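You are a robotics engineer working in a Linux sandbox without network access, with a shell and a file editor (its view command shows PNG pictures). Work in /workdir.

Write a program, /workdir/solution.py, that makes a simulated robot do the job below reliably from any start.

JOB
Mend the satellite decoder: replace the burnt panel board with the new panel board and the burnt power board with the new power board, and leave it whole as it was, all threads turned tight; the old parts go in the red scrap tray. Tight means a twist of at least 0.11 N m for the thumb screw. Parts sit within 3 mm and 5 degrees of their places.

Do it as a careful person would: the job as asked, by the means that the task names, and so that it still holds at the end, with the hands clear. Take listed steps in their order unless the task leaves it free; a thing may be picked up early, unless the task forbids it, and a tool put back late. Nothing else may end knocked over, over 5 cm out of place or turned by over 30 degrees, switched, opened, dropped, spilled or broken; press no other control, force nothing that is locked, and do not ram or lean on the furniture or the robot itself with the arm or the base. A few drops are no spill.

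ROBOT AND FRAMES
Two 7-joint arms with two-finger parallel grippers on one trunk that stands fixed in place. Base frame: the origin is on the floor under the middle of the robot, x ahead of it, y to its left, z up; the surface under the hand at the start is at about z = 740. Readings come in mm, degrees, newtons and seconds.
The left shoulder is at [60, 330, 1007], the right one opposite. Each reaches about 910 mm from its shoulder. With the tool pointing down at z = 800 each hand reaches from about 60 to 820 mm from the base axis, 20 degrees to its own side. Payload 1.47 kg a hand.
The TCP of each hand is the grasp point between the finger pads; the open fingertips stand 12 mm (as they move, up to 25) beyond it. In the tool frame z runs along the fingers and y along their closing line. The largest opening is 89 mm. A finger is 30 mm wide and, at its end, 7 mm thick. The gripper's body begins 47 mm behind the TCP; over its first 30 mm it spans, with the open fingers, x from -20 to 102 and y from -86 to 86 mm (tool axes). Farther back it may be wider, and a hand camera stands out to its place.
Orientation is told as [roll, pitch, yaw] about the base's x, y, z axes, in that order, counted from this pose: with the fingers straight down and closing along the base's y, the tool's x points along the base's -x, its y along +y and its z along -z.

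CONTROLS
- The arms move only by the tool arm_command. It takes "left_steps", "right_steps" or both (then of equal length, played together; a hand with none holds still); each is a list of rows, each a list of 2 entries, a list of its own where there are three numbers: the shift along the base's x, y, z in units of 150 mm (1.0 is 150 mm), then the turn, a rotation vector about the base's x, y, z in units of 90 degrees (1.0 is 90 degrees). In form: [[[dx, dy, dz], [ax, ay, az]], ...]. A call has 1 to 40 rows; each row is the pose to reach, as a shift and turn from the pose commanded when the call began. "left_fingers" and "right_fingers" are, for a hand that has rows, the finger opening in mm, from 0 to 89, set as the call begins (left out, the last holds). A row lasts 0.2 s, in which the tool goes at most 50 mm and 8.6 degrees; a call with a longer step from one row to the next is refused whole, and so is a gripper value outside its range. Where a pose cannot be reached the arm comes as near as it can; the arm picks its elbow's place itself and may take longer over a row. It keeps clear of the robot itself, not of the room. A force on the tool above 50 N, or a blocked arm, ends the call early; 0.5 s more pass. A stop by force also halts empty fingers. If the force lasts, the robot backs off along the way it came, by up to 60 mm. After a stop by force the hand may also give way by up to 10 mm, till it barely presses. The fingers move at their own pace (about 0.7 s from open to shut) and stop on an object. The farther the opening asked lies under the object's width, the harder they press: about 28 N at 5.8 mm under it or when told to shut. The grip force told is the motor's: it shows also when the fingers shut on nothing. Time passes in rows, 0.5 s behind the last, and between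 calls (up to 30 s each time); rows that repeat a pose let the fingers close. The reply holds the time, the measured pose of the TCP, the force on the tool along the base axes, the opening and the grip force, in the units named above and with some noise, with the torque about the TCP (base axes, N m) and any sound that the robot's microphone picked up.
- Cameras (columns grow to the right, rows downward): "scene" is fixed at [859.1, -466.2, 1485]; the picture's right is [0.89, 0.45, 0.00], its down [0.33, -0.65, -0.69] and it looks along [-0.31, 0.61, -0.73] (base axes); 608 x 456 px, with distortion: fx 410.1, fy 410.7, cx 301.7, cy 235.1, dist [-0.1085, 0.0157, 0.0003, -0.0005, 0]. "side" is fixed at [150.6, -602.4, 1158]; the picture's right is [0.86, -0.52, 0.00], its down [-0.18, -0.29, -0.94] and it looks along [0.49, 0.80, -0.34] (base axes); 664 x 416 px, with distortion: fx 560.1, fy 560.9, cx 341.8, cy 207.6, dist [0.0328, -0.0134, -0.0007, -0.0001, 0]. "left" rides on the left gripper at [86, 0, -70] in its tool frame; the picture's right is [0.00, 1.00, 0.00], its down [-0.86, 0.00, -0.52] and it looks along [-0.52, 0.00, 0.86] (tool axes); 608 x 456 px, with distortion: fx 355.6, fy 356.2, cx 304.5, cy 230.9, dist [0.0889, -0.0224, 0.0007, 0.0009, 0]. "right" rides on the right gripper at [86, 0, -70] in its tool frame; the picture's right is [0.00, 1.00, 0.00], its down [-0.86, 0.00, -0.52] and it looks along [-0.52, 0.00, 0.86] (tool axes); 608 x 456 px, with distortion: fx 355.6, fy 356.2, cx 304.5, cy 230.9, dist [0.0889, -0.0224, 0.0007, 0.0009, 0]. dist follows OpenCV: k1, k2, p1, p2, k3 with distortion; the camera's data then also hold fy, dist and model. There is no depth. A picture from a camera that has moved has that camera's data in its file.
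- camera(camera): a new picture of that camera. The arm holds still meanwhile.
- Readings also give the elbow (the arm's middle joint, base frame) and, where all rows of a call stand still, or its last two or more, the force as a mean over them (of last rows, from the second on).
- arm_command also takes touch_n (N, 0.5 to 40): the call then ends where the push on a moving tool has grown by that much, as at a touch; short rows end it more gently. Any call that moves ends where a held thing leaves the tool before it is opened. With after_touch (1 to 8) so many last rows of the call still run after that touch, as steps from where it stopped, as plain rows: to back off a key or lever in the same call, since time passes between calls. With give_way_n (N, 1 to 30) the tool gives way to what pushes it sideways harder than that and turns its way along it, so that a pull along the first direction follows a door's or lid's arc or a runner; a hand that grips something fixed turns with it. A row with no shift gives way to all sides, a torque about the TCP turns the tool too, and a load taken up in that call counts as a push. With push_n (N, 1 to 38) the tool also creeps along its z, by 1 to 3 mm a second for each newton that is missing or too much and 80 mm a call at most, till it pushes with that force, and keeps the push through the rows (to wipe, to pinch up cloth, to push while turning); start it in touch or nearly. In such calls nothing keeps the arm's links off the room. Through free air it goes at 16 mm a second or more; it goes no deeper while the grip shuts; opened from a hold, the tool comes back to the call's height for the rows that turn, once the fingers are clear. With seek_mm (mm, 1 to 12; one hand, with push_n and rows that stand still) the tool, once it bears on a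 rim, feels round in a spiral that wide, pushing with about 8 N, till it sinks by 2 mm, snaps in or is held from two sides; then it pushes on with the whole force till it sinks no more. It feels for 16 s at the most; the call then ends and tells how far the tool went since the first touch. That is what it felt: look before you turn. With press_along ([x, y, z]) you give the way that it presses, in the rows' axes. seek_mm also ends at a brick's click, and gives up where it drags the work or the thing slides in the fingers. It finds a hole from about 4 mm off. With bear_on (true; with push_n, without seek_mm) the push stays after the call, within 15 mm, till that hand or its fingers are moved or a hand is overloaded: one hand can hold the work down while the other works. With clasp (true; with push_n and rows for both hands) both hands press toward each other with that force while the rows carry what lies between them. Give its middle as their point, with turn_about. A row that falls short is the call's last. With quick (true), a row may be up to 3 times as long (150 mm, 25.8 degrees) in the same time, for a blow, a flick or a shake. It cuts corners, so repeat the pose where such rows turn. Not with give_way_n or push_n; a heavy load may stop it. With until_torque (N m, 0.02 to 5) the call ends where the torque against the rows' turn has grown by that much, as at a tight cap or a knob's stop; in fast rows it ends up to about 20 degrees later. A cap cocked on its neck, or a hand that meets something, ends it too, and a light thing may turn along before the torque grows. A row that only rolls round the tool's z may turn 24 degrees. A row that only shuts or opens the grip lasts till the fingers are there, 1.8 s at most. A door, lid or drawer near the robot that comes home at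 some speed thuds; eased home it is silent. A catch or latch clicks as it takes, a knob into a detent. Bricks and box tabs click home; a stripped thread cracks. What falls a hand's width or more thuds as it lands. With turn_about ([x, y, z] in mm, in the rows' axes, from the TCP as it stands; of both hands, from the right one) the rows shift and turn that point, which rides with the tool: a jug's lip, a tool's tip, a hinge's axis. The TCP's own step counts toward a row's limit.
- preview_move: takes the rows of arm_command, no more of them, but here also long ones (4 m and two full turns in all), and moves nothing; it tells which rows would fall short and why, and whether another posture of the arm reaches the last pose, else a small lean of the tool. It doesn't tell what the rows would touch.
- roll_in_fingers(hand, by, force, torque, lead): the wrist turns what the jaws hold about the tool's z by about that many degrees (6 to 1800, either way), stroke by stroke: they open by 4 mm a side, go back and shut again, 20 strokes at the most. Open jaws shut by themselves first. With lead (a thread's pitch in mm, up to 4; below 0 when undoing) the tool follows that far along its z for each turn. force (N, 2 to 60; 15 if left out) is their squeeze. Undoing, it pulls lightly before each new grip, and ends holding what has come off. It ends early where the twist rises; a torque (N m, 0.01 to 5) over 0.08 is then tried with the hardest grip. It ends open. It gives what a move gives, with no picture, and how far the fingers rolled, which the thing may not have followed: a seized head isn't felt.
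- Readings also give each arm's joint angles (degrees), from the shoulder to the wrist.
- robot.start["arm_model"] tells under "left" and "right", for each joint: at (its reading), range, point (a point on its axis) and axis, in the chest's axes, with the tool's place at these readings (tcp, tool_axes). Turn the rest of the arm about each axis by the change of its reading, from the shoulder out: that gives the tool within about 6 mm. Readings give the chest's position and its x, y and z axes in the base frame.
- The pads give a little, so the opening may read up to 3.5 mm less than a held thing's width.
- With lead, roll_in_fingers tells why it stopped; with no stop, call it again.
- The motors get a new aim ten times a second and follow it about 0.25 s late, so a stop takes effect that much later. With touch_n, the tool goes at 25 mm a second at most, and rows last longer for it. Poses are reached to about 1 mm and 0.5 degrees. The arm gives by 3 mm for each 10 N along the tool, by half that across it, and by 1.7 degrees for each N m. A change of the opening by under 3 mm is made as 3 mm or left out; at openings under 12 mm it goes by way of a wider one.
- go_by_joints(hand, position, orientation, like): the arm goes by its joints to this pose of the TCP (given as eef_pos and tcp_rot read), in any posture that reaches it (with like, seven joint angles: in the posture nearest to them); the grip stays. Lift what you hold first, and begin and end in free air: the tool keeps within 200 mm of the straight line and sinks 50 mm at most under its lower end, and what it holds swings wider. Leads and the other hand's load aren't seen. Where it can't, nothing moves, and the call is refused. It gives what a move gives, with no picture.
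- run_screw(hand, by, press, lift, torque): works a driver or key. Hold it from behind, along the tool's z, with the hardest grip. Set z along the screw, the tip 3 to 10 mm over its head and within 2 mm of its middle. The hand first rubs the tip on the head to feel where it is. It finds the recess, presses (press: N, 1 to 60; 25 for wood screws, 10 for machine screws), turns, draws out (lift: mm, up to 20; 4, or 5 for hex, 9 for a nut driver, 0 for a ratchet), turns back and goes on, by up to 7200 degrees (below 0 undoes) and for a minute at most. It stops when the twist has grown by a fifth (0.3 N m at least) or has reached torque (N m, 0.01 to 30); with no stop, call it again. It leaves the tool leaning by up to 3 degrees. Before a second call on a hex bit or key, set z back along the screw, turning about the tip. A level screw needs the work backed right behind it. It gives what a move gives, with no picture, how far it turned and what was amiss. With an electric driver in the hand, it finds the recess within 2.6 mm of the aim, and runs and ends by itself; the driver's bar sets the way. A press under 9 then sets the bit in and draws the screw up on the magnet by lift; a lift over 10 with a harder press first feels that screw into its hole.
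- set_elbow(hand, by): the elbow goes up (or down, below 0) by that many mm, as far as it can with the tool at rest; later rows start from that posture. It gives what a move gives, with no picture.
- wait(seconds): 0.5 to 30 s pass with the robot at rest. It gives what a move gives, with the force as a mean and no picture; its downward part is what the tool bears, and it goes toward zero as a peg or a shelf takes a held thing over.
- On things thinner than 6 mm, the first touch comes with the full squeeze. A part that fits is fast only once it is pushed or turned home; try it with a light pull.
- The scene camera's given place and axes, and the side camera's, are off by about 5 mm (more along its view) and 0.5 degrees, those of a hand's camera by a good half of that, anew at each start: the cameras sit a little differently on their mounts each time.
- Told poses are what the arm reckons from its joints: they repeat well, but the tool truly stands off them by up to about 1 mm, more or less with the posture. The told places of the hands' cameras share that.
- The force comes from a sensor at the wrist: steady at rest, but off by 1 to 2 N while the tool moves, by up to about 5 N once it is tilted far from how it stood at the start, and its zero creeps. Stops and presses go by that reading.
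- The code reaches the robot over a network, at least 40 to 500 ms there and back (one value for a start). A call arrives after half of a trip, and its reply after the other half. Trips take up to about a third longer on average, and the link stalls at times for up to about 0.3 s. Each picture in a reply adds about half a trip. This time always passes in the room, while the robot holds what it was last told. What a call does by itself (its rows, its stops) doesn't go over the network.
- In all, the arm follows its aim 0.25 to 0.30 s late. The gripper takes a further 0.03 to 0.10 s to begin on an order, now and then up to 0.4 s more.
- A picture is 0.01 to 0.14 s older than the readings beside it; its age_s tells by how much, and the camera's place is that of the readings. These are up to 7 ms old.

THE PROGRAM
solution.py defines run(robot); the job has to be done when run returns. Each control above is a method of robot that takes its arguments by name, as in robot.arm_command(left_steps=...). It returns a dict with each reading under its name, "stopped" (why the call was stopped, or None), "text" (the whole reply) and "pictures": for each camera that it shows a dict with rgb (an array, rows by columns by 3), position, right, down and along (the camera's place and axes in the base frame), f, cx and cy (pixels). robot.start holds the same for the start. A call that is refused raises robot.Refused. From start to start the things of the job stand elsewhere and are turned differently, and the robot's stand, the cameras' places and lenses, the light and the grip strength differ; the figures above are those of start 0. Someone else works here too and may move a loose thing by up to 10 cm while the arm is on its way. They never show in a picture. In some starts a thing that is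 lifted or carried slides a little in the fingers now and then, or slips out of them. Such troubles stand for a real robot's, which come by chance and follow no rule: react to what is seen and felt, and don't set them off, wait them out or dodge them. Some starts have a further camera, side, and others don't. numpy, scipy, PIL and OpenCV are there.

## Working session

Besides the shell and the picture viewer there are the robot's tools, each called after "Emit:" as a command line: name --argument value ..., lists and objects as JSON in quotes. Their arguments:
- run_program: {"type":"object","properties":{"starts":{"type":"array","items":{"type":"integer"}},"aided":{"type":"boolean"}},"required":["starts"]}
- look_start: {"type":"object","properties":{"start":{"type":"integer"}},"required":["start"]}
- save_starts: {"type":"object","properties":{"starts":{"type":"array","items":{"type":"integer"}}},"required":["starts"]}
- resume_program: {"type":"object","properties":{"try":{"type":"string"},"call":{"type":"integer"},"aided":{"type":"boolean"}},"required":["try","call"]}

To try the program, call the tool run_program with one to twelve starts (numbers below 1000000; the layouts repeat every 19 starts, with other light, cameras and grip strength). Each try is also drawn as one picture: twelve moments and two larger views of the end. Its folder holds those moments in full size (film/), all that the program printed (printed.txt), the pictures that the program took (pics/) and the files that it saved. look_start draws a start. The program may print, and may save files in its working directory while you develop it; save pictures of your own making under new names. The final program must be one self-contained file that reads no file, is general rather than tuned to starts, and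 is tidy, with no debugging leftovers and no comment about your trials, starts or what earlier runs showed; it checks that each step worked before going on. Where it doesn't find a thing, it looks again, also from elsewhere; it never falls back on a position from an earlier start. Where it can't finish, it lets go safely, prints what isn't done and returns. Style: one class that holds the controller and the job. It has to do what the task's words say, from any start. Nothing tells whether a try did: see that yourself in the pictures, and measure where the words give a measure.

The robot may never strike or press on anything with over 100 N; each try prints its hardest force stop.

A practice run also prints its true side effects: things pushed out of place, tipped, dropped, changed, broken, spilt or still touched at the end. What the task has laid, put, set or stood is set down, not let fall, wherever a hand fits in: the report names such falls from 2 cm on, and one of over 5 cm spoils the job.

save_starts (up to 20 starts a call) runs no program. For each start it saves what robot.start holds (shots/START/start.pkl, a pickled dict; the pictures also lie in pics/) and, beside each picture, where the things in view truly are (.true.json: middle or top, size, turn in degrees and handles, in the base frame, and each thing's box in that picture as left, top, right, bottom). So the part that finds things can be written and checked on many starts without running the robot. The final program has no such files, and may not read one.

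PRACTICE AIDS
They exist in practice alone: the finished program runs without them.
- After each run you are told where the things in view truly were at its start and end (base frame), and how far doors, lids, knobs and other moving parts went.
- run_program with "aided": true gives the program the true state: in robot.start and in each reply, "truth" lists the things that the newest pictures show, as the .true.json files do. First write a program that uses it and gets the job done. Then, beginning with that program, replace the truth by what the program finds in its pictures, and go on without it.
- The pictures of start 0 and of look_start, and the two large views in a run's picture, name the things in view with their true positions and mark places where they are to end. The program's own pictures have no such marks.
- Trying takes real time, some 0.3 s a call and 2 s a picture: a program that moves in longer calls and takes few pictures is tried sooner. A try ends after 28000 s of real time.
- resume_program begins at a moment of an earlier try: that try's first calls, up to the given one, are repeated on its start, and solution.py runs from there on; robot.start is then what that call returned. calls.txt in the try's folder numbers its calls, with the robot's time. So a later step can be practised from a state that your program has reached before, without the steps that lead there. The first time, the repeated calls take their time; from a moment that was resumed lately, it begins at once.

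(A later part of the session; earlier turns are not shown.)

```bash
cd /workdir && cat src/b_vision.py src/c_arm.py
```

```text
# ---------------------------------------------------------------- measuring

# How far a fit may shift and turn a thing, along and about three axes.
FIXED = (1e-4,) * 6
FLAT = (20, 20, 0.03, 0.02, 0.02, 10)
NUDGED = (20, 20, 0.5, 0.2, 0.2, 10)
LOOSE = (20, 20, 3, 2, 2, 10)
PINCHED = (5, 0.4, 5, 0.5, 5, 0.5)
OTHER_ARM = (1, 1, 1, 0.1, 0.1, 0.1)
MOUNTED = (5, 5, 5, 0.4, 0.4, 0.4)
CAMERA = shift(86.3, 0, -70) @ turn(y=-31.1) @ turn(z=90)


def sight(point, distance, yaw, lean=0.0):
    """The pose of a tool whose camera sees a point from this distance, clear of the fingers."""
    return shift(*point) @ turn(z=yaw) @ turn(y=-lean) @ DOWN @ shift(*-apply(CAMERA, (0, -distance / 6, distance)))


def gripper(opening):
    """The gripper's body and its fingers in the tool frame, with a little to spare."""
    tip, inner = 24.3 - 12.3 * (opening / 89) ** 3, opening / 2 - 1
    boxes = [("any", -24, 104, -inner - 46, inner + 46, -130, -45)]
    for side in (1, -1):
        boxes += [("any", -17, 17, side * inner, side * (inner + 8), tip - 42, tip + 1),
                  ("any", -17, 17, side * inner, side * (inner + 14), tip - 42, tip - 14),
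                  ("any", -19, 19, side * inner, side * (inner + 22), tip - 60, tip - 34),
                  ("any", -19, 19, side * inner, side * (inner + 36), tip - 75, tip - 48)]
    return shape(*boxes)


def white_balance(rgb):
    """Gains that take a camera's colour cast away, from a picture that shows mostly the table."""
    pixels = cv2.blur(rgb, (5, 5))[::6, ::6].reshape(-1, 3) + 1.0
    red, green, blue = pixels.T
    pixels = pixels[(red > 1.15 * blue) & (red > 0.95 * green) & (red < 1.6 * green) & (pixels.max(1) < 250)]
    pixels = pixels[pixels[:, 1] >= np.median(pixels[:, 1])]
    gains = PAINTS["table"][0] / np.median(pixels / pixels[:, 1:2], 0)
    return gains / gains[1]


def view_of(picture, gains, mount, opening):
    eye = shift(*picture["position"])
    eye[:3, :3] = Rotation.from_matrix(np.c_[picture["right"], picture["down"], picture["along"]]).as_matrix()
    view = SimpleNamespace(image=(picture["rgb"] * gains).astype(np.float32), eye=eye @ mount, slack=FIXED,
                           focal=np.array([picture["f"], picture.get("fy", picture["f"])]),
                           centre=np.array([picture["cx"], picture["cy"]]), dist=picture.get("dist", np.zeros(5)))
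    clear = np.ones(view.image.shape[:2], np.uint8)
    for corners in gripper(opening).corners[1:]:
        pixels = project(view, apply(eye @ inverse(CAMERA), corners))[0]
        cv2.fillConvexPoly(clear, cv2.convexHull(pixels.astype(np.int32)), 0)
    view.open = cv2.erode(clear, np.ones((9, 9))).astype(np.float32)
    return view


def project(view, points):
    """Pixels and depths of points in the base frame."""
    local = apply(inverse(view.eye), points)
    depth = np.maximum(local[..., 2], 1.0)
    x, y = local[..., 0] / depth, local[..., 1] / depth
    k1, k2, p1, p2, k3 = view.dist
    r = np.minimum(x * x + y * y, 1.5)
    gain = 1 + r * (k1 + r * (k2 + r * k3))
    bent = np.stack([x * gain + 2 * p1 * x * y + p2 * (r + 2 * x * x),
                     y * gain + p1 * (r + 2 * y * y) + 2 * p2 * x * y], -1)
    return np.clip(bent * view.focal + view.centre, -9999, 9999), depth


def sample(image, pixels):
    if not pixels.size:
        return np.zeros(pixels.shape[:2])
    return cv2.remap(image, pixels.astype(np.float32), None, cv2.INTER_LINEAR)


def cast(origin, targets, things):
    """The paint that each ray meets first, and where (1 is at its target)."""
    nearest, paint = np.full(len(targets), np.inf), np.full(len(targets), PAINT["table"])
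    for thing in things:
        back = inverse(thing.pose)
        start = apply(back, origin)[..., None, :]
        way = apply(back, targets)[:, None] - start + 1e-9
        a, b = (thing.shape.low - start) / way, (thing.shape.high - start) / way
        enter, leave = np.minimum(a, b).max(2), np.maximum(a, b).min(2)
        enter[(enter > leave) | (enter < 0)] = np.inf
        closer = enter.min(1) < nearest
        nearest[closer] = enter.min(1)[closer]
        paint[closer] = thing.shape.paint[enter.argmin(1)][closer]
    return paint, nearest


def outline(view, thing, things):
    """Points of a thing's edges at which the view shows one paint next to another."""
    eye = view.eye[:3, 3]
    points = apply(thing.pose, thing.shape.points)
    ways = thing.shape.ways @ thing.pose[:3, :3].T
    pixels, depth = project(view, points)
    keep = sample(view.open, pixels[None])[0] > 0.99
    keep &= np.abs(np.sum(ways * unit(points - eye), 1)) < 0.97
    keep &= cast(eye, points, things)[1] > 1 - 0.3 / depth
    points, ways, depth = points[keep], ways[keep], depth[keep]
    across = unit(np.cross(ways, points - eye))
    step = across * (depth / view.focal[0])[:, None]
    far_a, a, b, far_b = (cast(eye, points + k * step, things)[0] for k in (1.5, 0.1, -0.1, -1.5))
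    keep = (a != b) & (a == far_a) & (b == far_b) & (a != PAINT["any"]) & (b != PAINT["any"])
    tone = np.array([unit(np.array(colour, float)) + bright / 3 ** 0.5 for colour, bright in PAINTS.values()])
    back = inverse(thing.pose)
    return SimpleNamespace(points=apply(back, points[keep]), ways=ways[keep] @ back[:3, :3].T,
                           across=across[keep] @ back[:3, :3].T, contrast=unit(tone[a[keep]] - tone[b[keep]]),
                           fine=(a[keep] == PAINT["slot"]) | (b[keep] == PAINT["slot"]))


def edge_gaps(view, pose, edges, reach):
    """How many pixels each edge lies beside its place, how that changes per mm, and which were found."""
    points = apply(pose, edges.points)
    pixels, depth = project(view, points)
    slopes = np.stack([project(view, points + 0.01 * axis)[0] - pixels for axis in np.eye(3)], 1) / 0.01
    along = unit(np.einsum("ni,nij->nj", edges.ways @ pose[:3, :3].T, slopes) + 1e-9)
    normal = along[:, ::-1] * (1, -1)
    normal *= np.sign(np.einsum("ni,nij,nj->n", edges.across @ pose[:3, :3].T, slopes, normal))[:, None]
    span = np.maximum(reach * view.focal[0] / depth, 3.0)
    steps = np.linspace(-1.4, 1.4, 43)
    line = pixels[:, None] + steps[:, None] * (span[:, None] * normal)[:, None]
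    colours = sum(sample(view.image, line + k * along[:, None]) for k in (-2, -1, 0, 1, 2)) / 5
    rise = 7.5 * ndimage.gaussian_filter1d(np.einsum("nsc,nc->ns", colours, edges.contrast), 3, order=1)
    rise *= sample(view.open, line) > 0.99
    before, here, after = rise[:, 5:-7], rise[:, 6:-6], rise[:, 7:-5]
    peaks = here * (here > before) * (here >= after) * (before != 0) * (after != 0)
    best = np.arange(len(points)), (peaks * (1 - 0.5 * steps[6:-6] ** 2)).argmax(1)
    between = 0.5 * (after[best] - before[best]) / np.maximum(2 * here[best] - before[best] - after[best], 1e-6)
    gaps = (steps[6:-6][best[1]] + np.clip(between, -1, 1) * (steps[1] - steps[0])) * span
    found = (peaks[best] > 2.5) & (~edges.fine | (reach < 3))
    return gaps, np.einsum("nij,nj->ni", slopes, normal), found, span


def leverage(frame, points, slopes):
    """Pixels per mm and per degree when the points move with a frame, along and about its axes."""
    slopes = slopes @ frame[:3, :3]
    return np.hstack([slopes, np.radians(np.cross(apply(inverse(frame), points), slopes))])


def model(body, pose, slack=FIXED, axes=np.eye(4)):
    return SimpleNamespace(shape=body, pose=pose, slack=slack, axes=axes_of(axes), score=0.0)


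def fit(views, things, reaches=(14, 9, 6, 4, 2.5, 1.5, 1, 1), mount_slack=FIXED):
    """Move things and cameras, each within its slack, till the things' edges lie on the pictures'.

    Sets pose and score (the share of its edges that was found) of each thing and returns the
    correction of the mount that all the views have in common.
    """
    movers = [*things, *views]
    slack = np.concatenate([mover.slack for mover in movers] + [np.broadcast_to(mount_slack, 6)])
    moved, mount, edges = np.zeros(len(slack)), np.eye(4), {}
    for stage, reach in enumerate(reaches):
        rows, gaps, spans = [np.zeros((0, len(slack)))], [[]], [[]]
        hits = [[] for _ in things]
        frames = [shift(*thing.pose[:3, 3]) @ thing.axes for thing in things]
        for (v, view), (t, thing) in product(enumerate(views, len(things)), enumerate(things)):
            if stage % 3 == 0:
                edges[v, t] = outline(view, thing, things)
            if not len(edges[v, t].points):
                continue
            gap, slopes, found, span = edge_gaps(view, thing.pose, edges[v, t], reach)
            hits[t] += list((found & (np.abs(gap) < 1.2))[~edges[v, t].fine])
            points = apply(thing.pose, edges[v, t].points[found])
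            row = np.zeros((len(points), len(slack)))
            row[:, 6 * t:6 * t + 6] = leverage(frames[t], points, slopes[found])
            row[:, 6 * v:6 * v + 6] = row[:, -6:] = -leverage(view.eye, points, slopes[found])
            rows.append(row)
            gaps.append(gap[found])
            spans.append(span[found])
        rows, gaps, spans = np.vstack(rows), np.concatenate(gaps), np.concatenate(spans)
        change = np.zeros(len(slack))
        for width in (1, 0.5, 0.25, 0.15, 0.12):
            weighted = rows.T / (1 + ((gaps - rows @ change) / (width * spans)) ** 2) ** 2
            change = np.linalg.solve(weighted @ rows + np.diag(slack ** -2.0), weighted @ gaps - moved / slack ** 2)
        moved += change
        steps = [shift(*part[:3]) @ turn(*part[3:]) for part in change.reshape(-1, 6)]
        mount = mount @ steps[-1]
        for thing, frame, step, hit in zip(things, frames, steps, hits):
            thing.pose = frame @ step @ inverse(frame) @ thing.pose
            thing.score = sum(hit) / max(len(hit), 12)
        for view, step in zip(views, steps[len(things):]):
            view.eye = view.eye @ steps[-1] @ step
    return mount


# ---------------------------------------------------------------- finding

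CELL = 3
CELLS = np.mgrid[150:880:CELL, -540:690:CELL].transpose(1, 2, 0).astype(float)


def painted(view, paint):
    """Where a view shows this paint."""
    red, green, blue = np.moveaxis(cv2.GaussianBlur(view.image, (0, 0), 1) + 2, 2, 0)
    warm, cool, light = np.log(red / green), np.log(blue / green), green / np.percentile(green, 80)
    return {"table": (np.abs(warm - 0.13) < 0.065) & (np.abs(cool + 0.37) < 0.11) & (light > 0.3),
            "grey": (np.abs(warm) < 0.1) & (np.abs(cool + 0.04) < 0.14) & (light < 1.1),
            "green": (warm < -0.25) & (cool < -0.25),
            "yellow": (np.abs(warm - 0.12) < 0.12) & (cool < -0.52),
            "blue": cool > 0.2,
            "red": warm > 0.55,
            "brown": (np.abs(warm - 0.2) < 0.2) & (cool < 0.05) & (light < 0.55)}[paint].astype(np.float32)


def plan(views, paint, height):
    """A map of the table at a height: 1 where the views show the paint, -1 where not, 0 where unseen."""
    votes, seen = 0, 0
    for view in views:
        pixels = project(view, np.insert(CELLS, 2, TABLE + height, 2))[0]
        votes += sample(view.open * (2 * painted(view, paint) - 1), pixels)
        seen += sample(view.open, pixels)
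    return votes / np.maximum(seen, 1)


def area(body, pose, margin=0.0, cells=CELLS):
    """The cells of a map that lie under a body or within a margin of it."""
    corners = (apply(pose, body.corners.reshape(-1, 3))[:, :2] - cells[0, 0]) / CELL
    mask = np.zeros(cells.shape[:2], np.uint8)
    hull = cv2.convexHull(np.round(corners[:, ::-1]).astype(np.int32))
    cv2.polylines(cv2.fillConvexPoly(mask, hull, 1), [hull], True, 1, max(round(2 * margin / CELL), 1))
    return mask > 0


def mean_under(values, body, pose, inner=None, outer=0.0):
    """For a body put at each cell of a map, the map's mean under it, or between two margins round it."""
    reach = CELL * int((length(body.corners, axis=2).max() + length(pose[:2, 3]) + outer) / CELL + 1)
    cells = np.mgrid[-reach:reach + 1:CELL, -reach:reach + 1:CELL].transpose(1, 2, 0)
    stencil = area(body, pose, outer, cells)
    if inner is not None:
        stencil &= ~area(body, pose, inner, cells)
    return cv2.filter2D(values.astype(np.float32), -1, stencil / stencil.sum(), borderType=cv2.BORDER_REPLICATE)


def candidates(views, item, elsewhere):
    """Poses at which a patch of the item's paint and size lies, the likeliest first."""
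    found = []
    for rest in item.rests:
        middle = middle_of(item, rest)
        rest = floating(item, shift(*-middle) @ rest, 0)
        paint = np.where(elsewhere, -0.5, plan(views, item.paint, middle_of(item, rest)[2] - TABLE))
        poses = [turn(z=yaw) @ rest for yaw in range(0, 180, 6)]
        matches = np.array([mean_under(paint, item.shape, pose) - mean_under(paint, item.shape, pose, 3, 18)
                            for pose in poses])
        best = matches.max(0)
        for _ in range(3):
            cell = np.unravel_index(best.argmax(), best.shape)
            if best[cell] > 0.5:
                found.append((best[cell], shift(*CELLS[cell]) @ poses[matches.argmax(0)[cell]]))
            best[length(CELLS - CELLS[cell], axis=2) < 90] = 0
    return [pose for _, pose in sorted(found, key=lambda match: -match[0])]


def speckle(view, item, pose):
    """How much contrast the view shows at an item's marks."""
    patch = np.array(list(product(np.linspace(-1, 1, 7), repeat=2))) * item.mark_size @ view.eye[:3, :2].T
    values = [0.0]
    for mark in apply(pose, item.marks):
        pixels = project(view, mark + patch)[0][None]
        if sample(view.open, pixels).min() > 0.99:
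            values.append(np.log(sample(view.image, pixels)[0] + 5).std(0).max())
    return np.mean(values)


def recognise(view, item, poses):
    """The model that fits the view best, of those that start from these poses, either way round."""
    things = []
    for pose, yaw in product(poses, (0, 180)):
        middle = shift(*middle_of(item, pose))
        pose = middle @ turn(z=yaw) @ inverse(middle) @ pose
        loose = model(item.shape, pose, LOOSE)
        fit([view], [loose])
        level = shift(*loose.pose[:2, 3], pose[2, 3]) @ turn(z=yaw_of(loose.pose @ inverse(pose))) @ axes_of(pose)
        flat = model(item.shape, level, FLAT)
        fit([view], [flat], (4, 2.5, 1.5, 1, 1))
        things.append(flat if flat.score > loose.score - 0.08 else loose)
    return max(things, key=lambda thing: thing.score + 2 * speckle(view, item, thing.pose), default=None)


# ---------------------------------------------------------------- the arms

def arm_of(start, hand):
    told = start["arm_model"][hand]
    chest, tool = shift(*start["chest position"]), shift(*told["tcp"])
    chest[:3, :3] = Rotation.from_matrix(np.transpose(start["chest axes"])).as_matrix()
    tool[:3, :3] = Rotation.from_matrix(np.transpose(told["tool_axes"])).as_matrix()
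    return SimpleNamespace(points=apply(chest, told["point"]), axes=unit(apply(axes_of(chest), told["axis"])),
                           angles=np.array(told["at"]), ends=np.array(told["range"]), tool=chest @ tool)


def forward(arm, angles):
    """The tool's pose at these joint angles, and a point and the direction of each joint's axis."""
    pose, points, axes = np.eye(4), [], []
    for point, axis, angle in zip(arm.points, arm.axes, angles - arm.angles):
        points.append(apply(pose, point))
        axes.append(pose[:3, :3] @ axis)
        joint = turn(*axis * angle)
        joint[:3, 3] = point - apply(joint, point)
        pose = pose @ joint
    return pose @ arm.tool, np.array(points), np.array(axes)


def bearing_of(arm, point):
    return np.degrees(np.arctan2(*(point - arm.points[0])[1::-1]))


def posture(arm, goal):
    """Joint angles, elbow up, that reach a pose of the tool; None where there are none."""
    bearing = bearing_of(arm, goal[:3, 3]) * arm.axes[0, 2]
    for swivel in (0, 25, -25):
        angles = np.array([bearing, 10, swivel, 90, 0, 80, 0], float)
        pose, _, axes = forward(arm, angles)
        angles[6] = turn_of(goal @ inverse(pose)) @ axes[6]
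        for _ in range(20):
            pose, points, axes = forward(arm, angles)
            miss = np.r_[(goal - pose)[:3, 3] / 300, np.radians(turn_of(goal @ inverse(pose)))]
            if length(miss) < 1e-3:
                break
            rates = np.c_[np.cross(axes, pose[:3, 3] - points) / 300, axes].T * (1, 1, 0, 1, 1, 1, 1)
            change = np.degrees(np.linalg.solve(rates.T @ rates + 1e-4 * np.eye(7), rates.T @ miss))
            angles = wrap(angles + change * min(1, 25 / np.abs(change).max()))
        else:
            return None
        if leeway(arm, angles) > 3:
            return angles
    return None


def leeway(arm, angles):
    """By how many degrees a posture stays off the joints' ends and off the stretched elbow."""
    return min((angles - arm.ends[:, 0]).min(), (arm.ends[:, 1] - angles).min(), angles[3] - 15)


def twist(arm, a, b):
    """About how far the tool turns about the vertical on its way from one posture to another."""
    return (b - a) @ forward(arm, (a + b) / 2)[2][:, 2]
```

```bash
cd /workdir && sed -n 1,330p src/d_job.py
```

```text
# ---------------------------------------------------------------- the job

HOVER = TABLE + 150  # an empty hand moves freely above this height
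CARRY = 62  # a part passes the decoder's walls this high over the table
BENCH = on_table(450, -20, -90)  # where both hands can work on the decoder
STROKE, PITCH = 320, 0.7
TIGHT = 0.15  # N m
SEEN = 0.6  # the share of a thing's edges that has to show


class Mender:
    """Drives the two arms and does the job. A step that goes wrong raises RuntimeError and is tried again."""

    def __init__(self, robot):
        self.robot, self.reading = robot, robot.start
        self.arms = {hand: arm_of(robot.start, hand) for hand in HANDS}
        self.gains, self.mounts, self.held = {}, {}, {}
        self.case, self.cover = vented("decoder", DECODER), vented("cover", COVER)
        self.plug, self.tray = link_plug(), part("scrap tray", TRAY)
        self.old_panel = panel_board("burnt panel board", "brown")
        self.new_panel = panel_board("new panel board", "green")
        self.old_power = power_board("burnt power board", "brown")
        self.new_power = power_board("new power board", "yellow")
        self.parts = [self.case, self.cover, self.plug, self.tray,
                      self.old_panel, self.new_panel, self.old_power, self.new_power]
        for item in (self.cover, self.plug, self.old_panel, self.old_power):
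            item.inside = True
        self.home = self.clutter = None
        self.strokes_left = dict.fromkeys(SCREWS, 8)

    # ------------------------------------------------------------ moving

    def tool(self, hand):
        pose = shift(*self.reading[hand + "_eef_pos"])
        pose[:3, :3] = Rotation.from_euler("xyz", self.reading[hand + "_tcp_rot"], degrees=True).as_matrix()
        return pose @ DOWN

    def angles(self, hand):
        return np.array(self.reading[hand + "_joint angles"])

    def opening(self, hand):
        return self.reading[hand + "_grip_width"]

    def load(self, hand):
        return -self.reading[hand + "_wrist_force"][2]

    def command(self, hand, steps, fingers=None, **options):
        """Play steps (a shift and a rotation vector each); returns why the arm stopped early, if it did."""
        options[hand + "_steps"] = (np.array(steps, float) / [[150], [90]]).tolist()
        if fingers is not None:
            options[hand + "_fingers"] = fingers
        self.reading = self.robot.arm_command(**options)
        return self.reading["stopped"]

    def follow(self, hand, poses, fingers=None, **options):
        start = self.tool(hand)
        steps = [((pose - start)[:3, 3], turn_of(pose @ inverse(start))) for pose in poses]
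        return self.command(hand, steps + steps[-1:], fingers, **options)

    def set_fingers(self, hand, opening):
        self.command(hand, np.zeros((1, 2, 3)), opening)

    def move(self, hand, goal, fingers=None, pace=40):
        stopped = self.follow(hand, poses_between(self.tool(hand), goal, pace), fingers)
        require(not stopped, stopped)

    def feel(self, hand, goal, force, pace=4):
        """Move on till the tool is there or touches something; returns how far it stays off."""
        self.follow(hand, poses_between(self.tool(hand), goal, pace), touch_n=force)
        return length((goal - self.tool(hand))[:3, 3])

    def lower(self, hand, goal, force, beyond=5, pace=2.5):
        """Line up over the goal and sink till the tool bears on something; returns its height over the goal."""
        height = (self.tool(hand) - goal)[2, 3]
        heights = np.linspace(height, -beyond, int(np.clip((height + beyond) / pace + 2, 2, 39)))
        self.follow(hand, [shift(z=z) @ goal for z in heights[1:]], touch_n=force)
        return (self.tool(hand) - goal)[2, 3]

    def rise(self, hand, height=HOVER):
        if self.tool(hand)[2, 3] < height - 5:
            self.move(hand, at_least(height, self.tool(hand)))

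    def travel(self, hand, goal):
        """Go by the joints, well above the table, to a pose up there."""
        self.rise(hand)
        angles = posture(self.arms[hand], goal)
        require(angles is not None, f"the {hand} arm cannot reach its goal")
        orientation = Rotation.from_matrix((goal @ DOWN)[:3, :3]).as_euler("xyz", degrees=True)
        self.reading = self.robot.go_by_joints(hand=hand, position=goal[:3, 3].tolist(),
                                               orientation=orientation.tolist(), like=angles.tolist())
        require(not self.reading["stopped"], self.reading["stopped"])

    def park(self, hand):
        goal = sight((450, 370 * SIDE[hand], TABLE), 455, 45 * SIDE[hand], -18)
        if not close(self.tool(hand), goal, 10, 5):
            self.travel(hand, goal)

    def strain(self, hand, *poses):
        """How awkward it is for a hand to take these poses one after the other."""
        arm, cost = self.arms[hand], 0.0
        before, ease = self.angles(hand), 120
        for pose in poses:
            angles = posture(arm, pose)
            if angles is None:
                return np.inf
            camera = apply(pose, (102, 0, -47))
            cost += max(25 - leeway(arm, angles), 0) + (twist(arm, before, angles) / ease) ** 2
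            cost += 0.3 * max(length((camera - BENCH[:3, 3])[:2] / (1, 2)) - 220, 0) + max(TABLE + 60 - camera[2], 0)
            before, ease = angles, 50
        return cost

    # ------------------------------------------------------------ looking

    def view(self, hand):
        picture = self.robot.camera(camera=hand)["pictures"][hand]
        if hand not in self.gains:
            self.gains[hand] = white_balance(picture["rgb"])
        return view_of(picture, self.gains[hand], self.mounts.get(hand, np.eye(4)), self.opening(hand))

    def look(self, hand, point, distance, yaws=range(0, 360, 30), leans=(0, 20)):
        goals = [(sight(point, distance, yaw, lean), lean) for yaw, lean in product(yaws, leans)]
        self.travel(hand, min(goals, key=lambda goal: self.strain(hand, goal[0]) + goal[1] / 2)[0])
        if hand not in self.held and self.opening(hand) < 80:
            self.set_fingers(hand, 89)

    def survey(self, ahead=450):
        """Pictures of the whole table; notes where it is not bare."""
        views = []
        for hand in HANDS:
            self.park(OTHER[hand])
            self.look(hand, (ahead, 110 * SIDE[hand], TABLE), 455, [10 * SIDE[hand]], [-21])
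            views.append(self.view(hand))
            self.park(hand)
            views.append(self.view(hand))
        self.clutter = np.max([plan([view], "table", 0) for view in views], 0) <= 0
        return views

    def where(self, item):
        return self.case.pose @ item.seat if item.inside else item.pose

    def others(self, item):
        """The other things that are known to lie about."""
        return [other for other in self.parts
                if other is not item and other.pose is not None and not other.inside and other.grip is None]

    def candidates(self, views, item):
        alike = [area(other.shape, other.pose) for other in self.others(item) if other.paint == item.paint]
        return candidates(views, item, np.any(alike, 0))

    def hints(self, item):
        """Where to look for a thing: where it was last, then wherever the table shows its like."""
        if item.pose is not None:
            yield item.pose
        for ahead in (450, 380):
            yield from self.candidates(self.survey(ahead), item)[:2]

    def find(self, hand, item):
        """Make sure that a thing's pose is known from a close look."""
        item = self.case if item.inside else item
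        if item.view is not None:
            return
        distance = 330 if item.paint in ("grey", "red") else 235
        for pose in self.hints(item):
            for _ in range(3):
                aim = middle_of(item, floating(item, pose, 0))
                self.look(hand, aim, distance)
                view = self.view(hand)
                thing = recognise(view, item, self.candidates([view], item)[:4])
                if thing is None:
                    break
                pose = thing.pose
                if length(middle_of(item, pose) - aim) < 50:
                    if thing.score < SEEN:
                        break
                    item.pose, item.view = pose, view
                    return
        raise RuntimeError(f"the {item.name} is nowhere to be seen")

    def confirm(self, hand, item):
        """Check from where the hand is that a thing still lies where it was found, and refine its pose."""
        item = self.case if item.inside else item
        thing = model(item.shape, item.pose, NUDGED)
        fit([self.view(hand)], [thing])
        require(thing.score > SEEN, f"the {item.name} is not where it was")
        item.pose = thing.pose

    def calibrate(self, hand):
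        """Find how a hand's camera sits on its mount, by looking at the decoder from all round."""
        if hand in self.mounts:
            return
        self.park(OTHER[hand])
        self.find(hand, self.case)
        views, point, arm = [], middle_of(self.case, self.case.pose), self.arms[hand]
        for yaw in (30, 120, 240, 330):
            self.look(hand, point, 300, [bearing_of(arm, point) + SIDE[hand] * yaw + off for off in (-20, 0, 20)])
            views.append(self.view(hand))
            views[-1].slack = np.divide(OTHER_ARM, 4)
        thing = model(self.case.shape, floating(self.case, on_table(*self.case.pose[:2, 3], yaw_of(self.case.pose)), 0), FLAT)
        mount = fit(views, [thing], (20, 14, 9, 6, 4, 2.5, 1.5, 1, 1), MOUNTED)
        require(thing.score > 0.8, "the decoder did not stay in place while it was measured")
        self.mounts[hand], self.case.pose = mount, thing.pose

    def measure(self, hand, thing):
        """Measure a part against the decoder in the pictures of both hands."""
        views = [self.view(hand), self.view(OTHER[hand])]
        views[1].slack = OTHER_ARM
        case = model(self.case.shape, self.case.pose, NUDGED)
        fit(views, [thing, case, model(gripper(self.opening(hand)), self.tool(hand))])
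        require(case.score > SEEN, "the decoder is not where it was")
        require(thing.score > SEEN, "the part is not where it should be")
        self.case.pose = case.pose
        return thing.pose

    def measure_held(self, hand):
        item, tool = self.held[hand], self.tool(hand)
        item.in_hand = inverse(tool) @ self.measure(hand, model(item.shape, tool @ item.in_hand, PINCHED, tool))

    # ------------------------------------------------------------ handling

    def set_inside(self, item, inside):
        item.pose, item.inside = self.case.pose @ item.seat, inside
        hidden = [box for other in self.parts if other.inside for box in repainted(other.shape, "any", other.seat[:3, 3])]
        self.case.shape = DECODER if self.cover.inside else shape(*BASE.boxes, *hidden)

    def has_hold(self, hand):
        return abs(self.opening(hand) - self.held[hand].grip.width) < 1.5 + self.held[hand].grip.width / 20

    def check_hold(self, hand):
        item = self.held[hand]
        item.pose = self.tool(hand) @ item.in_hand
        require(self.has_hold(hand), f"the {hand} hand has no proper hold of the {item.name}")

    def take_hold(self, hand, item, grip):
        self.set_fingers(hand, grip.shut)
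        self.held[hand], item.grip, item.in_hand = item, grip, inverse(grip.pose)
        self.check_hold(hand)

    def let_go(self, hand):
        item = self.held.pop(hand)
        self.set_fingers(hand, item.grip.opening)
        item.grip = item.view = None
        self.rise(hand)

    def easiest_grip(self, hand, item, goals):
        """The cost and the grip with which a hand best takes a thing to one of these poses."""
        pose, choices = self.where(item), [(np.inf, None)]
        for grip in item.grips:
            tool = pose @ grip.pose
            if tool[2, 2] < -0.75:
                cost = min(self.strain(hand, tool, goal @ grip.pose) for goal in goals)
                if not grip.upright:
                    fingertips = area(shape(*gripper(grip.opening + 8).boxes[1::4]), tool) & ~area(item.shape, pose, 5)
                    cost += 150 * np.mean(plan([item.view], "table", 4)[fingertips] < 0) + length(grip.pose[:3, 3]) / 2
                choices.append((cost, grip))
        return min(choices, key=lambda choice: choice[0])

    def pick(self, hand, item, goals):
        grip = self.easiest_grip(hand, item, goals)[1]
        require(grip, f"the {hand} hand cannot grip the {item.name} as it lies")
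        goal = self.where(item) @ grip.pose
        self.travel(hand, goal @ shift(z=min((HOVER - goal[2, 3]) / goal[2, 2], -100)))
        self.confirm(hand, item)
        goal = self.where(item) @ grip.pose
        self.move(hand, goal @ shift(z=-32), grip.opening, pace=20)
        require(self.feel(hand, goal, 4) < 3, f"something is in the way of the fingers at the {item.name}")
        self.take_hold(hand, item, grip)

    def lift(self, hand, height, pace=15):
        item = self.held[hand]
        self.move(hand, floating(item, item.pose, height) @ inverse(item.in_hand), pace=pace)
        self.check_hold(hand)

    def take_out(self, hand):
        """Draw the held part out of the decoder."""
        item = self.held[hand]
        self.move(hand, shift(z=12) @ self.tool(hand), pace=3)
        self.check_hold(hand)
        self.set_inside(item, False)

    def carry(self, hand, pose, height=CARRY):
        """Lift what a hand holds to a height over the table and bring it over this pose."""
        item, arm = self.held[hand], self.arms[hand]
        if corners_of(item, self.tool(hand) @ item.in_hand)[:, 2].min() < TABLE + height - 4:
            self.lift(hand, height)
        goal = floating(item, pose, height) @ inverse(item.in_hand)
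        angles = posture(arm, goal)
        require(angles is not None, f"the {hand} arm cannot bring the {item.name} to its goal")
        if abs(twist(arm, self.angles(hand), angles)) < 178:
            self.follow(hand, poses_between(self.tool(hand), goal, 30))
            self.check_hold(hand)
        if not close(self.tool(hand), goal, 8, 3):
            self.travel(hand, at_least(HOVER + 20, goal))
            self.move(hand, goal)
        self.check_hold(hand)

    def set_down(self, hand, pose, leeway=5):
        item = self.held[hand]
        goal = pose @ inverse(item.in_hand)
        if self.tool(hand)[2, 3] > goal[2, 3] + 45:
            self.move(hand, shift(z=35) @ goal)
        height = self.lower(hand, goal, max(self.load(hand), 0) + 2.5, beyond=8, pace=4)
        self.check_hold(hand)
        require(height < leeway, f"the {item.name} has come down on something")
        self.let_go(hand)

    def free_spot(self, item, wanted, margin=45, reach=150):
        """The pose near the wanted one at which a thing has the table to itself."""
        taken = self.clutter & ~area(self.case.shape, self.case.pose, 15)
        for other in self.others(item):
            taken |= area(other.shape, other.pose)
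        away = length(CELLS - wanted[:2, 3], axis=2)
        cost = away + sum(weight * mean_under(taken, item.shape, axes_of(wanted), outer=rim)
                          for weight, rim in ((10000, 0), (4000, margin)))
        cell = np.unravel_index(np.where(away < reach, cost, np.inf).argmin(), away.shape)
        return floating(item, wanted if away[cell] < CELL else shift(*CELLS[cell] - wanted[:2, 3]) @ wanted, 0)

    def seat(self, hand, force=3.5):
        """Put the held part into its place in the decoder, while the other hand watches."""
        item, watcher = self.held[hand], OTHER[hand]
        self.carry(hand, self.case.pose @ item.seat)
        self.look(watcher, apply(self.case.pose @ item.seat, (0, 0, 20)), 350,
                  [180 + SIDE[watcher] * yaw for yaw in (45, 60)], [33])
        self.measure_held(hand)
        for aside in ((0, 0), (0, 0), (0.8, 0.8), (-0.8, 0.8), (0.8, -0.8), (-0.8, -0.8)):
            self.move(hand, self.case.pose @ shift(z=item.entry + 7) @ item.seat @ inverse(item.in_hand), pace=15)
            self.measure_held(hand)
            goal = self.case.pose @ shift(*aside) @ item.seat @ inverse(item.in_hand)
            height = self.lower(hand, goal, 3.5)
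```

```bash
cd /workdir && sed -n 330,600p src/d_job.py
```

```text
            height = self.lower(hand, goal, 3.5)
            if item is self.plug and height < item.entry - 1:
                height = self.lower(hand, shift(z=-height) @ self.tool(hand), 20, beyond=14, pace=2)
            self.check_hold(hand)
            if height < 1.8:
                break
            self.move(hand, shift(z=item.entry + 12 - height) @ self.tool(hand), pace=8)
        else:
            raise RuntimeError(f"the {item.name} does not go in")
        self.let_go(hand)
        item.pose = self.measure(hand, model(item.shape, item.pose, LOOSE))
        require(close(item.pose, self.case.pose @ item.seat, 2.5, 4), f"the {item.name} does not sit right")
        self.set_inside(item, True)

    def hand_over(self, giver, poses):
        """Pass a board that is held by its edges to the other hand, which takes it by its top."""
        item, taker = self.held[giver], OTHER[giver]
        edges = item.grip
        top = min((grip for grip in item.grips if grip.upright), key=lambda grip: grip.pose[:3, 0] @ edges.pose[:3, 0])
        self.carry(giver, min(poses, key=lambda pose: self.strain(giver, pose @ edges.pose) + self.strain(
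            taker, pose @ top.pose, self.case.pose @ item.seat @ top.pose)))
        self.travel(taker, item.pose @ top.pose @ shift(z=-90))
        for distance in (25, 0):
            views = [self.view(taker), self.view(giver)]
            views[1].slack = OTHER_ARM
            thing = model(item.shape, item.pose, (5,) * 6)
            fit(views, [thing, *[model(gripper(self.opening(hand)), self.tool(hand)) for hand in HANDS]])
            require(thing.score > SEEN, f"the {item.name} has shifted in the fingers")
            item.pose, goal = thing.pose, thing.pose @ top.pose @ shift(z=-distance)
            if distance:
                self.move(taker, goal, 24, pace=20)
            else:
                require(self.feel(taker, goal, 5) < 3, f"the fingers have run into the {item.name}")
        self.set_fingers(taker, top.shut)
        require(abs(self.opening(taker) - top.width) < 1.6, f"the {taker} hand has missed the {item.name}'s edge")
        self.held[taker], item.grip, item.in_hand = self.held.pop(giver), top, inverse(top.pose)
        self.set_fingers(giver, edges.opening)
        self.move(giver, self.tool(giver) @ shift(z=-80))
        self.park(giver)
        self.check_hold(taker)

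    # ------------------------------------------------------------ the thumb screws

    def reach_screw(self, hand, screw, way):
        """Put the open fingers round a screw's head, with the wrist wound up for a stroke."""
        self.park(OTHER[hand])
        self.find(hand, self.case)
        grip = (*screw, SCREW_TOP + 14)
        wound = turn(z=bearing_of(self.arms[hand], apply(self.case.pose, grip)) + 180 - way * STROKE / 2) @ DOWN
        self.travel(hand, shift(*apply(self.case.pose, grip) + (0, 0, 130)) @ wound)
        self.confirm(hand, self.case)
        goal = shift(*apply(self.case.pose, grip)) @ wound
        self.move(hand, shift(z=24) @ goal, 28, pace=30)
        require(self.feel(hand, goal, 4) < 3, "something is in the way of the fingers at the screw")

    def stroke(self, hand, way, fingers, **options):
        """Set the fingers, then turn along the thread: 1 undoes, -1 does up."""
        shares = way * np.clip(np.arange(-3, 15) / 14, 0, 1)
        stopped = self.command(hand, [((0, 0, k * PITCH * STROKE / 360), (0, 0, k * STROKE)) for k in shares],
                               fingers, **options)
        require(options or not stopped, stopped)
        require(fingers or abs(self.opening(hand) - 16) < 3, "the screw's head is not between the fingers")
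        return stopped

    def unscrew(self, hand, screw):
        self.reach_screw(hand, screw, 1)
        while self.strokes_left[screw]:
            self.stroke(hand, 1, 0)
            self.strokes_left[screw] -= 1
            if self.strokes_left[screw]:
                self.stroke(hand, -1, 28)
        self.set_fingers(hand, 28)

    def tighten(self, screw, hand="right"):
        self.reach_screw(hand, screw, -1)
        for _ in range(13):
            if self.stroke(hand, -1, 0, until_torque=0.06):
                break
            self.stroke(hand, 1, 28)
        self.reading = self.robot.roll_in_fingers(hand=hand, by=90, torque=TIGHT, lead=PITCH)
        require("rose to the torque" in self.reading["text"], "the screw has not come tight")

    # ------------------------------------------------------------ the steps

    def look_round(self):
        views = self.survey()
        for item in (self.case, self.tray, self.new_panel, self.new_power):
            item.pose = next(iter(self.candidates(views, item)), None)
        require(self.case.pose is not None, "no decoder is to be seen")

    def move_decoder(self, wanted, margin, reach):
        hand = min(HANDS, key=lambda hand: self.easiest_grip(hand, self.case, [wanted])[0])
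        self.calibrate(hand)
        self.find(hand, self.case)
        if self.home is None:
            self.home = self.case.pose
        goal = self.free_spot(self.case, wanted, margin, reach)
        swept = np.any([area(DECODER, pose, 4) for pose in poses_between(self.case.pose, goal, 10)], 0)
        blocked = (swept & self.clutter & ~area(DECODER, self.case.pose, 12)).sum() > 8
        self.pick(hand, self.case, [goal])
        self.carry(hand, goal, 38 if blocked else 12)
        self.set_down(hand, goal)
        self.find(hand, self.case)
        require(close(self.case.pose, goal, 8, 5), "the decoder does not stand where it was put")

    def fetch_decoder(self):
        self.move_decoder(BENCH, 45, 150)

    def return_decoder(self):
        self.survey()
        self.move_decoder(self.home, 0, 40)

    def take_cover_off(self, hand="right"):
        self.park(OTHER[hand])
        for screw in SCREWS:
            if self.strokes_left[screw]:
                self.unscrew(hand, screw)
        self.find(hand, self.cover)
        spot = self.free_spot(self.cover, on_table(345, -330, -90), 20)
        self.pick(hand, self.cover, [spot])
        if self.cover.inside:
            start = self.tool(hand)
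            self.move(hand, shift(z=8) @ start, pace=3)
            if self.load(hand) > 3.6:
                self.lower(hand, start, 8)
                self.strokes_left = dict.fromkeys(SCREWS, 3)
                raise RuntimeError("a screw still holds the cover")
            self.take_out(hand)
        self.carry(hand, spot, 54)
        self.set_down(hand, spot)
        self.case.view = None

    def pull_plug(self, hand="right"):
        helper = OTHER[hand]
        self.find(hand, self.case)
        self.find(hand, self.plug)
        spot = self.free_spot(self.plug, on_table(490, -240, -90))
        self.pick(hand, self.plug, [spot])
        if self.plug.inside:
            press = self.case.pose @ shift(-57, 17, 37.6) @ turn(z=90) @ turn(x=-35) @ DOWN @ shift(z=-24)
            press = min((press, press @ turn(z=180)), key=lambda pose: self.strain(helper, pose))
            self.travel(helper, press @ shift(z=-100))
            self.move(helper, shift(z=12) @ press, 0, pace=20)
            require(abs(self.lower(helper, press, 5)) < 6, "the decoder is not under the hand that holds it down")
            self.move(helper, shift(z=-6) @ self.tool(helper), pace=2)
            self.take_out(hand)
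            self.move(helper, shift(z=30) @ self.tool(helper) @ shift(z=-80))
            self.park(helper)
        self.carry(hand, spot)
        self.set_down(hand, spot)

    def bare_floor(self, view):
        """The cells of the tray's floor on which nothing lies."""
        return area(TRAY_FLOOR, self.tray.pose) & (plan([view], "red", 4) >= 0)

    def scrap(self, item, hand="right"):
        self.park(OTHER[hand])
        self.find(hand, self.tray)
        self.find(hand, item)
        pose = self.where(item)
        if (np.abs(middle_of(item, inverse(self.tray.pose) @ pose)) < (85, 55, 25)).all():
            return
        bare = self.bare_floor(self.tray.view)
        lying = turn(z=-yaw_of(pose)) @ shift(*-middle_of(item, pose)) @ pose
        places = [floating(item, self.tray.pose @ shift(x, y) @ turn(z=yaw) @ lying, 4)
                  for x, y, yaw in product((-50, -20, 20, 50), (-30, 30), range(0, 360, 90))]
        places = [place for place in places
                  if (np.abs(corners_of(item, inverse(self.tray.pose) @ place))[:, :2] < (88, 58)).all()]
        self.pick(hand, item, places)
        if item.inside:
            self.take_out(hand)
        place = min(places, key=lambda place: self.strain(hand, place @ item.grip.pose)
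                    - 40 * bare[area(item.shape, place, 4)].mean())
        self.carry(hand, place)
        around = area(item.shape, place, 40) & area(TRAY_FLOOR, self.tray.pose) & bare
        require(self.bare_floor(self.view(hand))[around].mean() > 0.6, "the tray is not where it was")
        self.set_down(hand, place, leeway=20)
        self.tray.view = None
        self.find(hand, self.tray)
        require(self.bare_floor(self.tray.view).sum() < bare.sum() - 60, f"the {item.name} is not in the tray")

    def fit_panel(self, hand="left"):
        item = self.new_panel
        self.park(OTHER[hand])
        self.find(hand, self.case)
        self.find(hand, item)
        if item.pose[2, 2] > 0.75:
            self.pick(hand, item, [self.case.pose @ item.seat])
        else:
            face = 0 if item.pose[2, 1] > 0 else 180
            poses = [floating(item, on_table(420, 170, yaw) @ turn(x=45) @ turn(z=face), CARRY)
                     for yaw in range(-60, 61, 15)]
            self.pick(hand, item, poses)
            self.hand_over(hand, poses)
            hand = OTHER[hand]
        self.seat(hand)

    def put_in(self, item, hand):
        self.park(OTHER[hand])
        self.find(hand, self.case)
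        self.find(hand, item)
        self.pick(hand, item, [self.case.pose @ item.seat])
        self.seat(hand)

    def clear_hands(self):
        """Put down what the hands hold, draw them back, and take no thing's place for granted any more."""
        for hand in sorted(HANDS, key=lambda hand: hand in self.held):
            item = self.held.get(hand)
            if item is None:
                self.set_fingers(hand, min(self.opening(hand) + 14, 89))
                if self.tool(hand)[2, 3] < HOVER - 5:
                    self.move(hand, self.tool(hand) @ shift(z=-60))
            elif item.inside or not self.has_hold(hand):
                self.let_go(hand)
            else:
                level = turn(z=yaw_of(self.tool(hand) @ DOWN)) @ DOWN @ item.in_hand
                near = item.pose[:2, 3] if item is self.case else (400, 260 * SIDE[hand])
                spot = self.free_spot(item, shift(*near) @ axes_of(level), 30)
                self.carry(hand, spot)
                self.set_down(hand, spot, leeway=np.inf)
            self.park(hand)
        for item in self.parts:
            item.view = None

    def steps(self):
        return [("find the decoder", self.look_round),
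                ("bring the decoder within reach of both hands", self.fetch_decoder),
                *[(f"set up the {hand} camera", self.calibrate, hand) for hand in HANDS],
                ("take the cover off", self.take_cover_off),
                ("pull the link plug", self.pull_plug),
                ("put the burnt panel board in the tray", self.scrap, self.old_panel),
                ("fit the new panel board", self.fit_panel),
                ("put the link plug back", self.put_in, self.plug, "right"),
                ("put the burnt power board in the tray", self.scrap, self.old_power),
                ("fit the new power board", self.put_in, self.new_power, "left"),
                ("put the cover back", self.put_in, self.cover, "right"),
                *[(f"tighten thumb screw {number}", self.tighten, screw) for number, screw in enumerate(SCREWS, 1)],
                ("put the decoder back where it stood", self.return_decoder),
                ("draw the hands clear", self.clear_hands)]

    def attempt(self, name, action, *arguments):
        try:
            action(*arguments)
            return True
        except (RuntimeError, self.robot.Refused) as trouble:
            print(f"Trying to {name}: {trouble}")
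            return False

    def mend(self):
        steps = self.steps()
        for done, step in enumerate(steps):
            for _ in range(5):
                if self.attempt(*step):
                    break
                self.attempt("draw the hands clear", self.clear_hands)
            else:
                print("Not done:", "; ".join(name for name, *_ in steps[done:]))
                return
        print("The decoder is mended.")


def run(robot):
    Mender(robot).mend()
```

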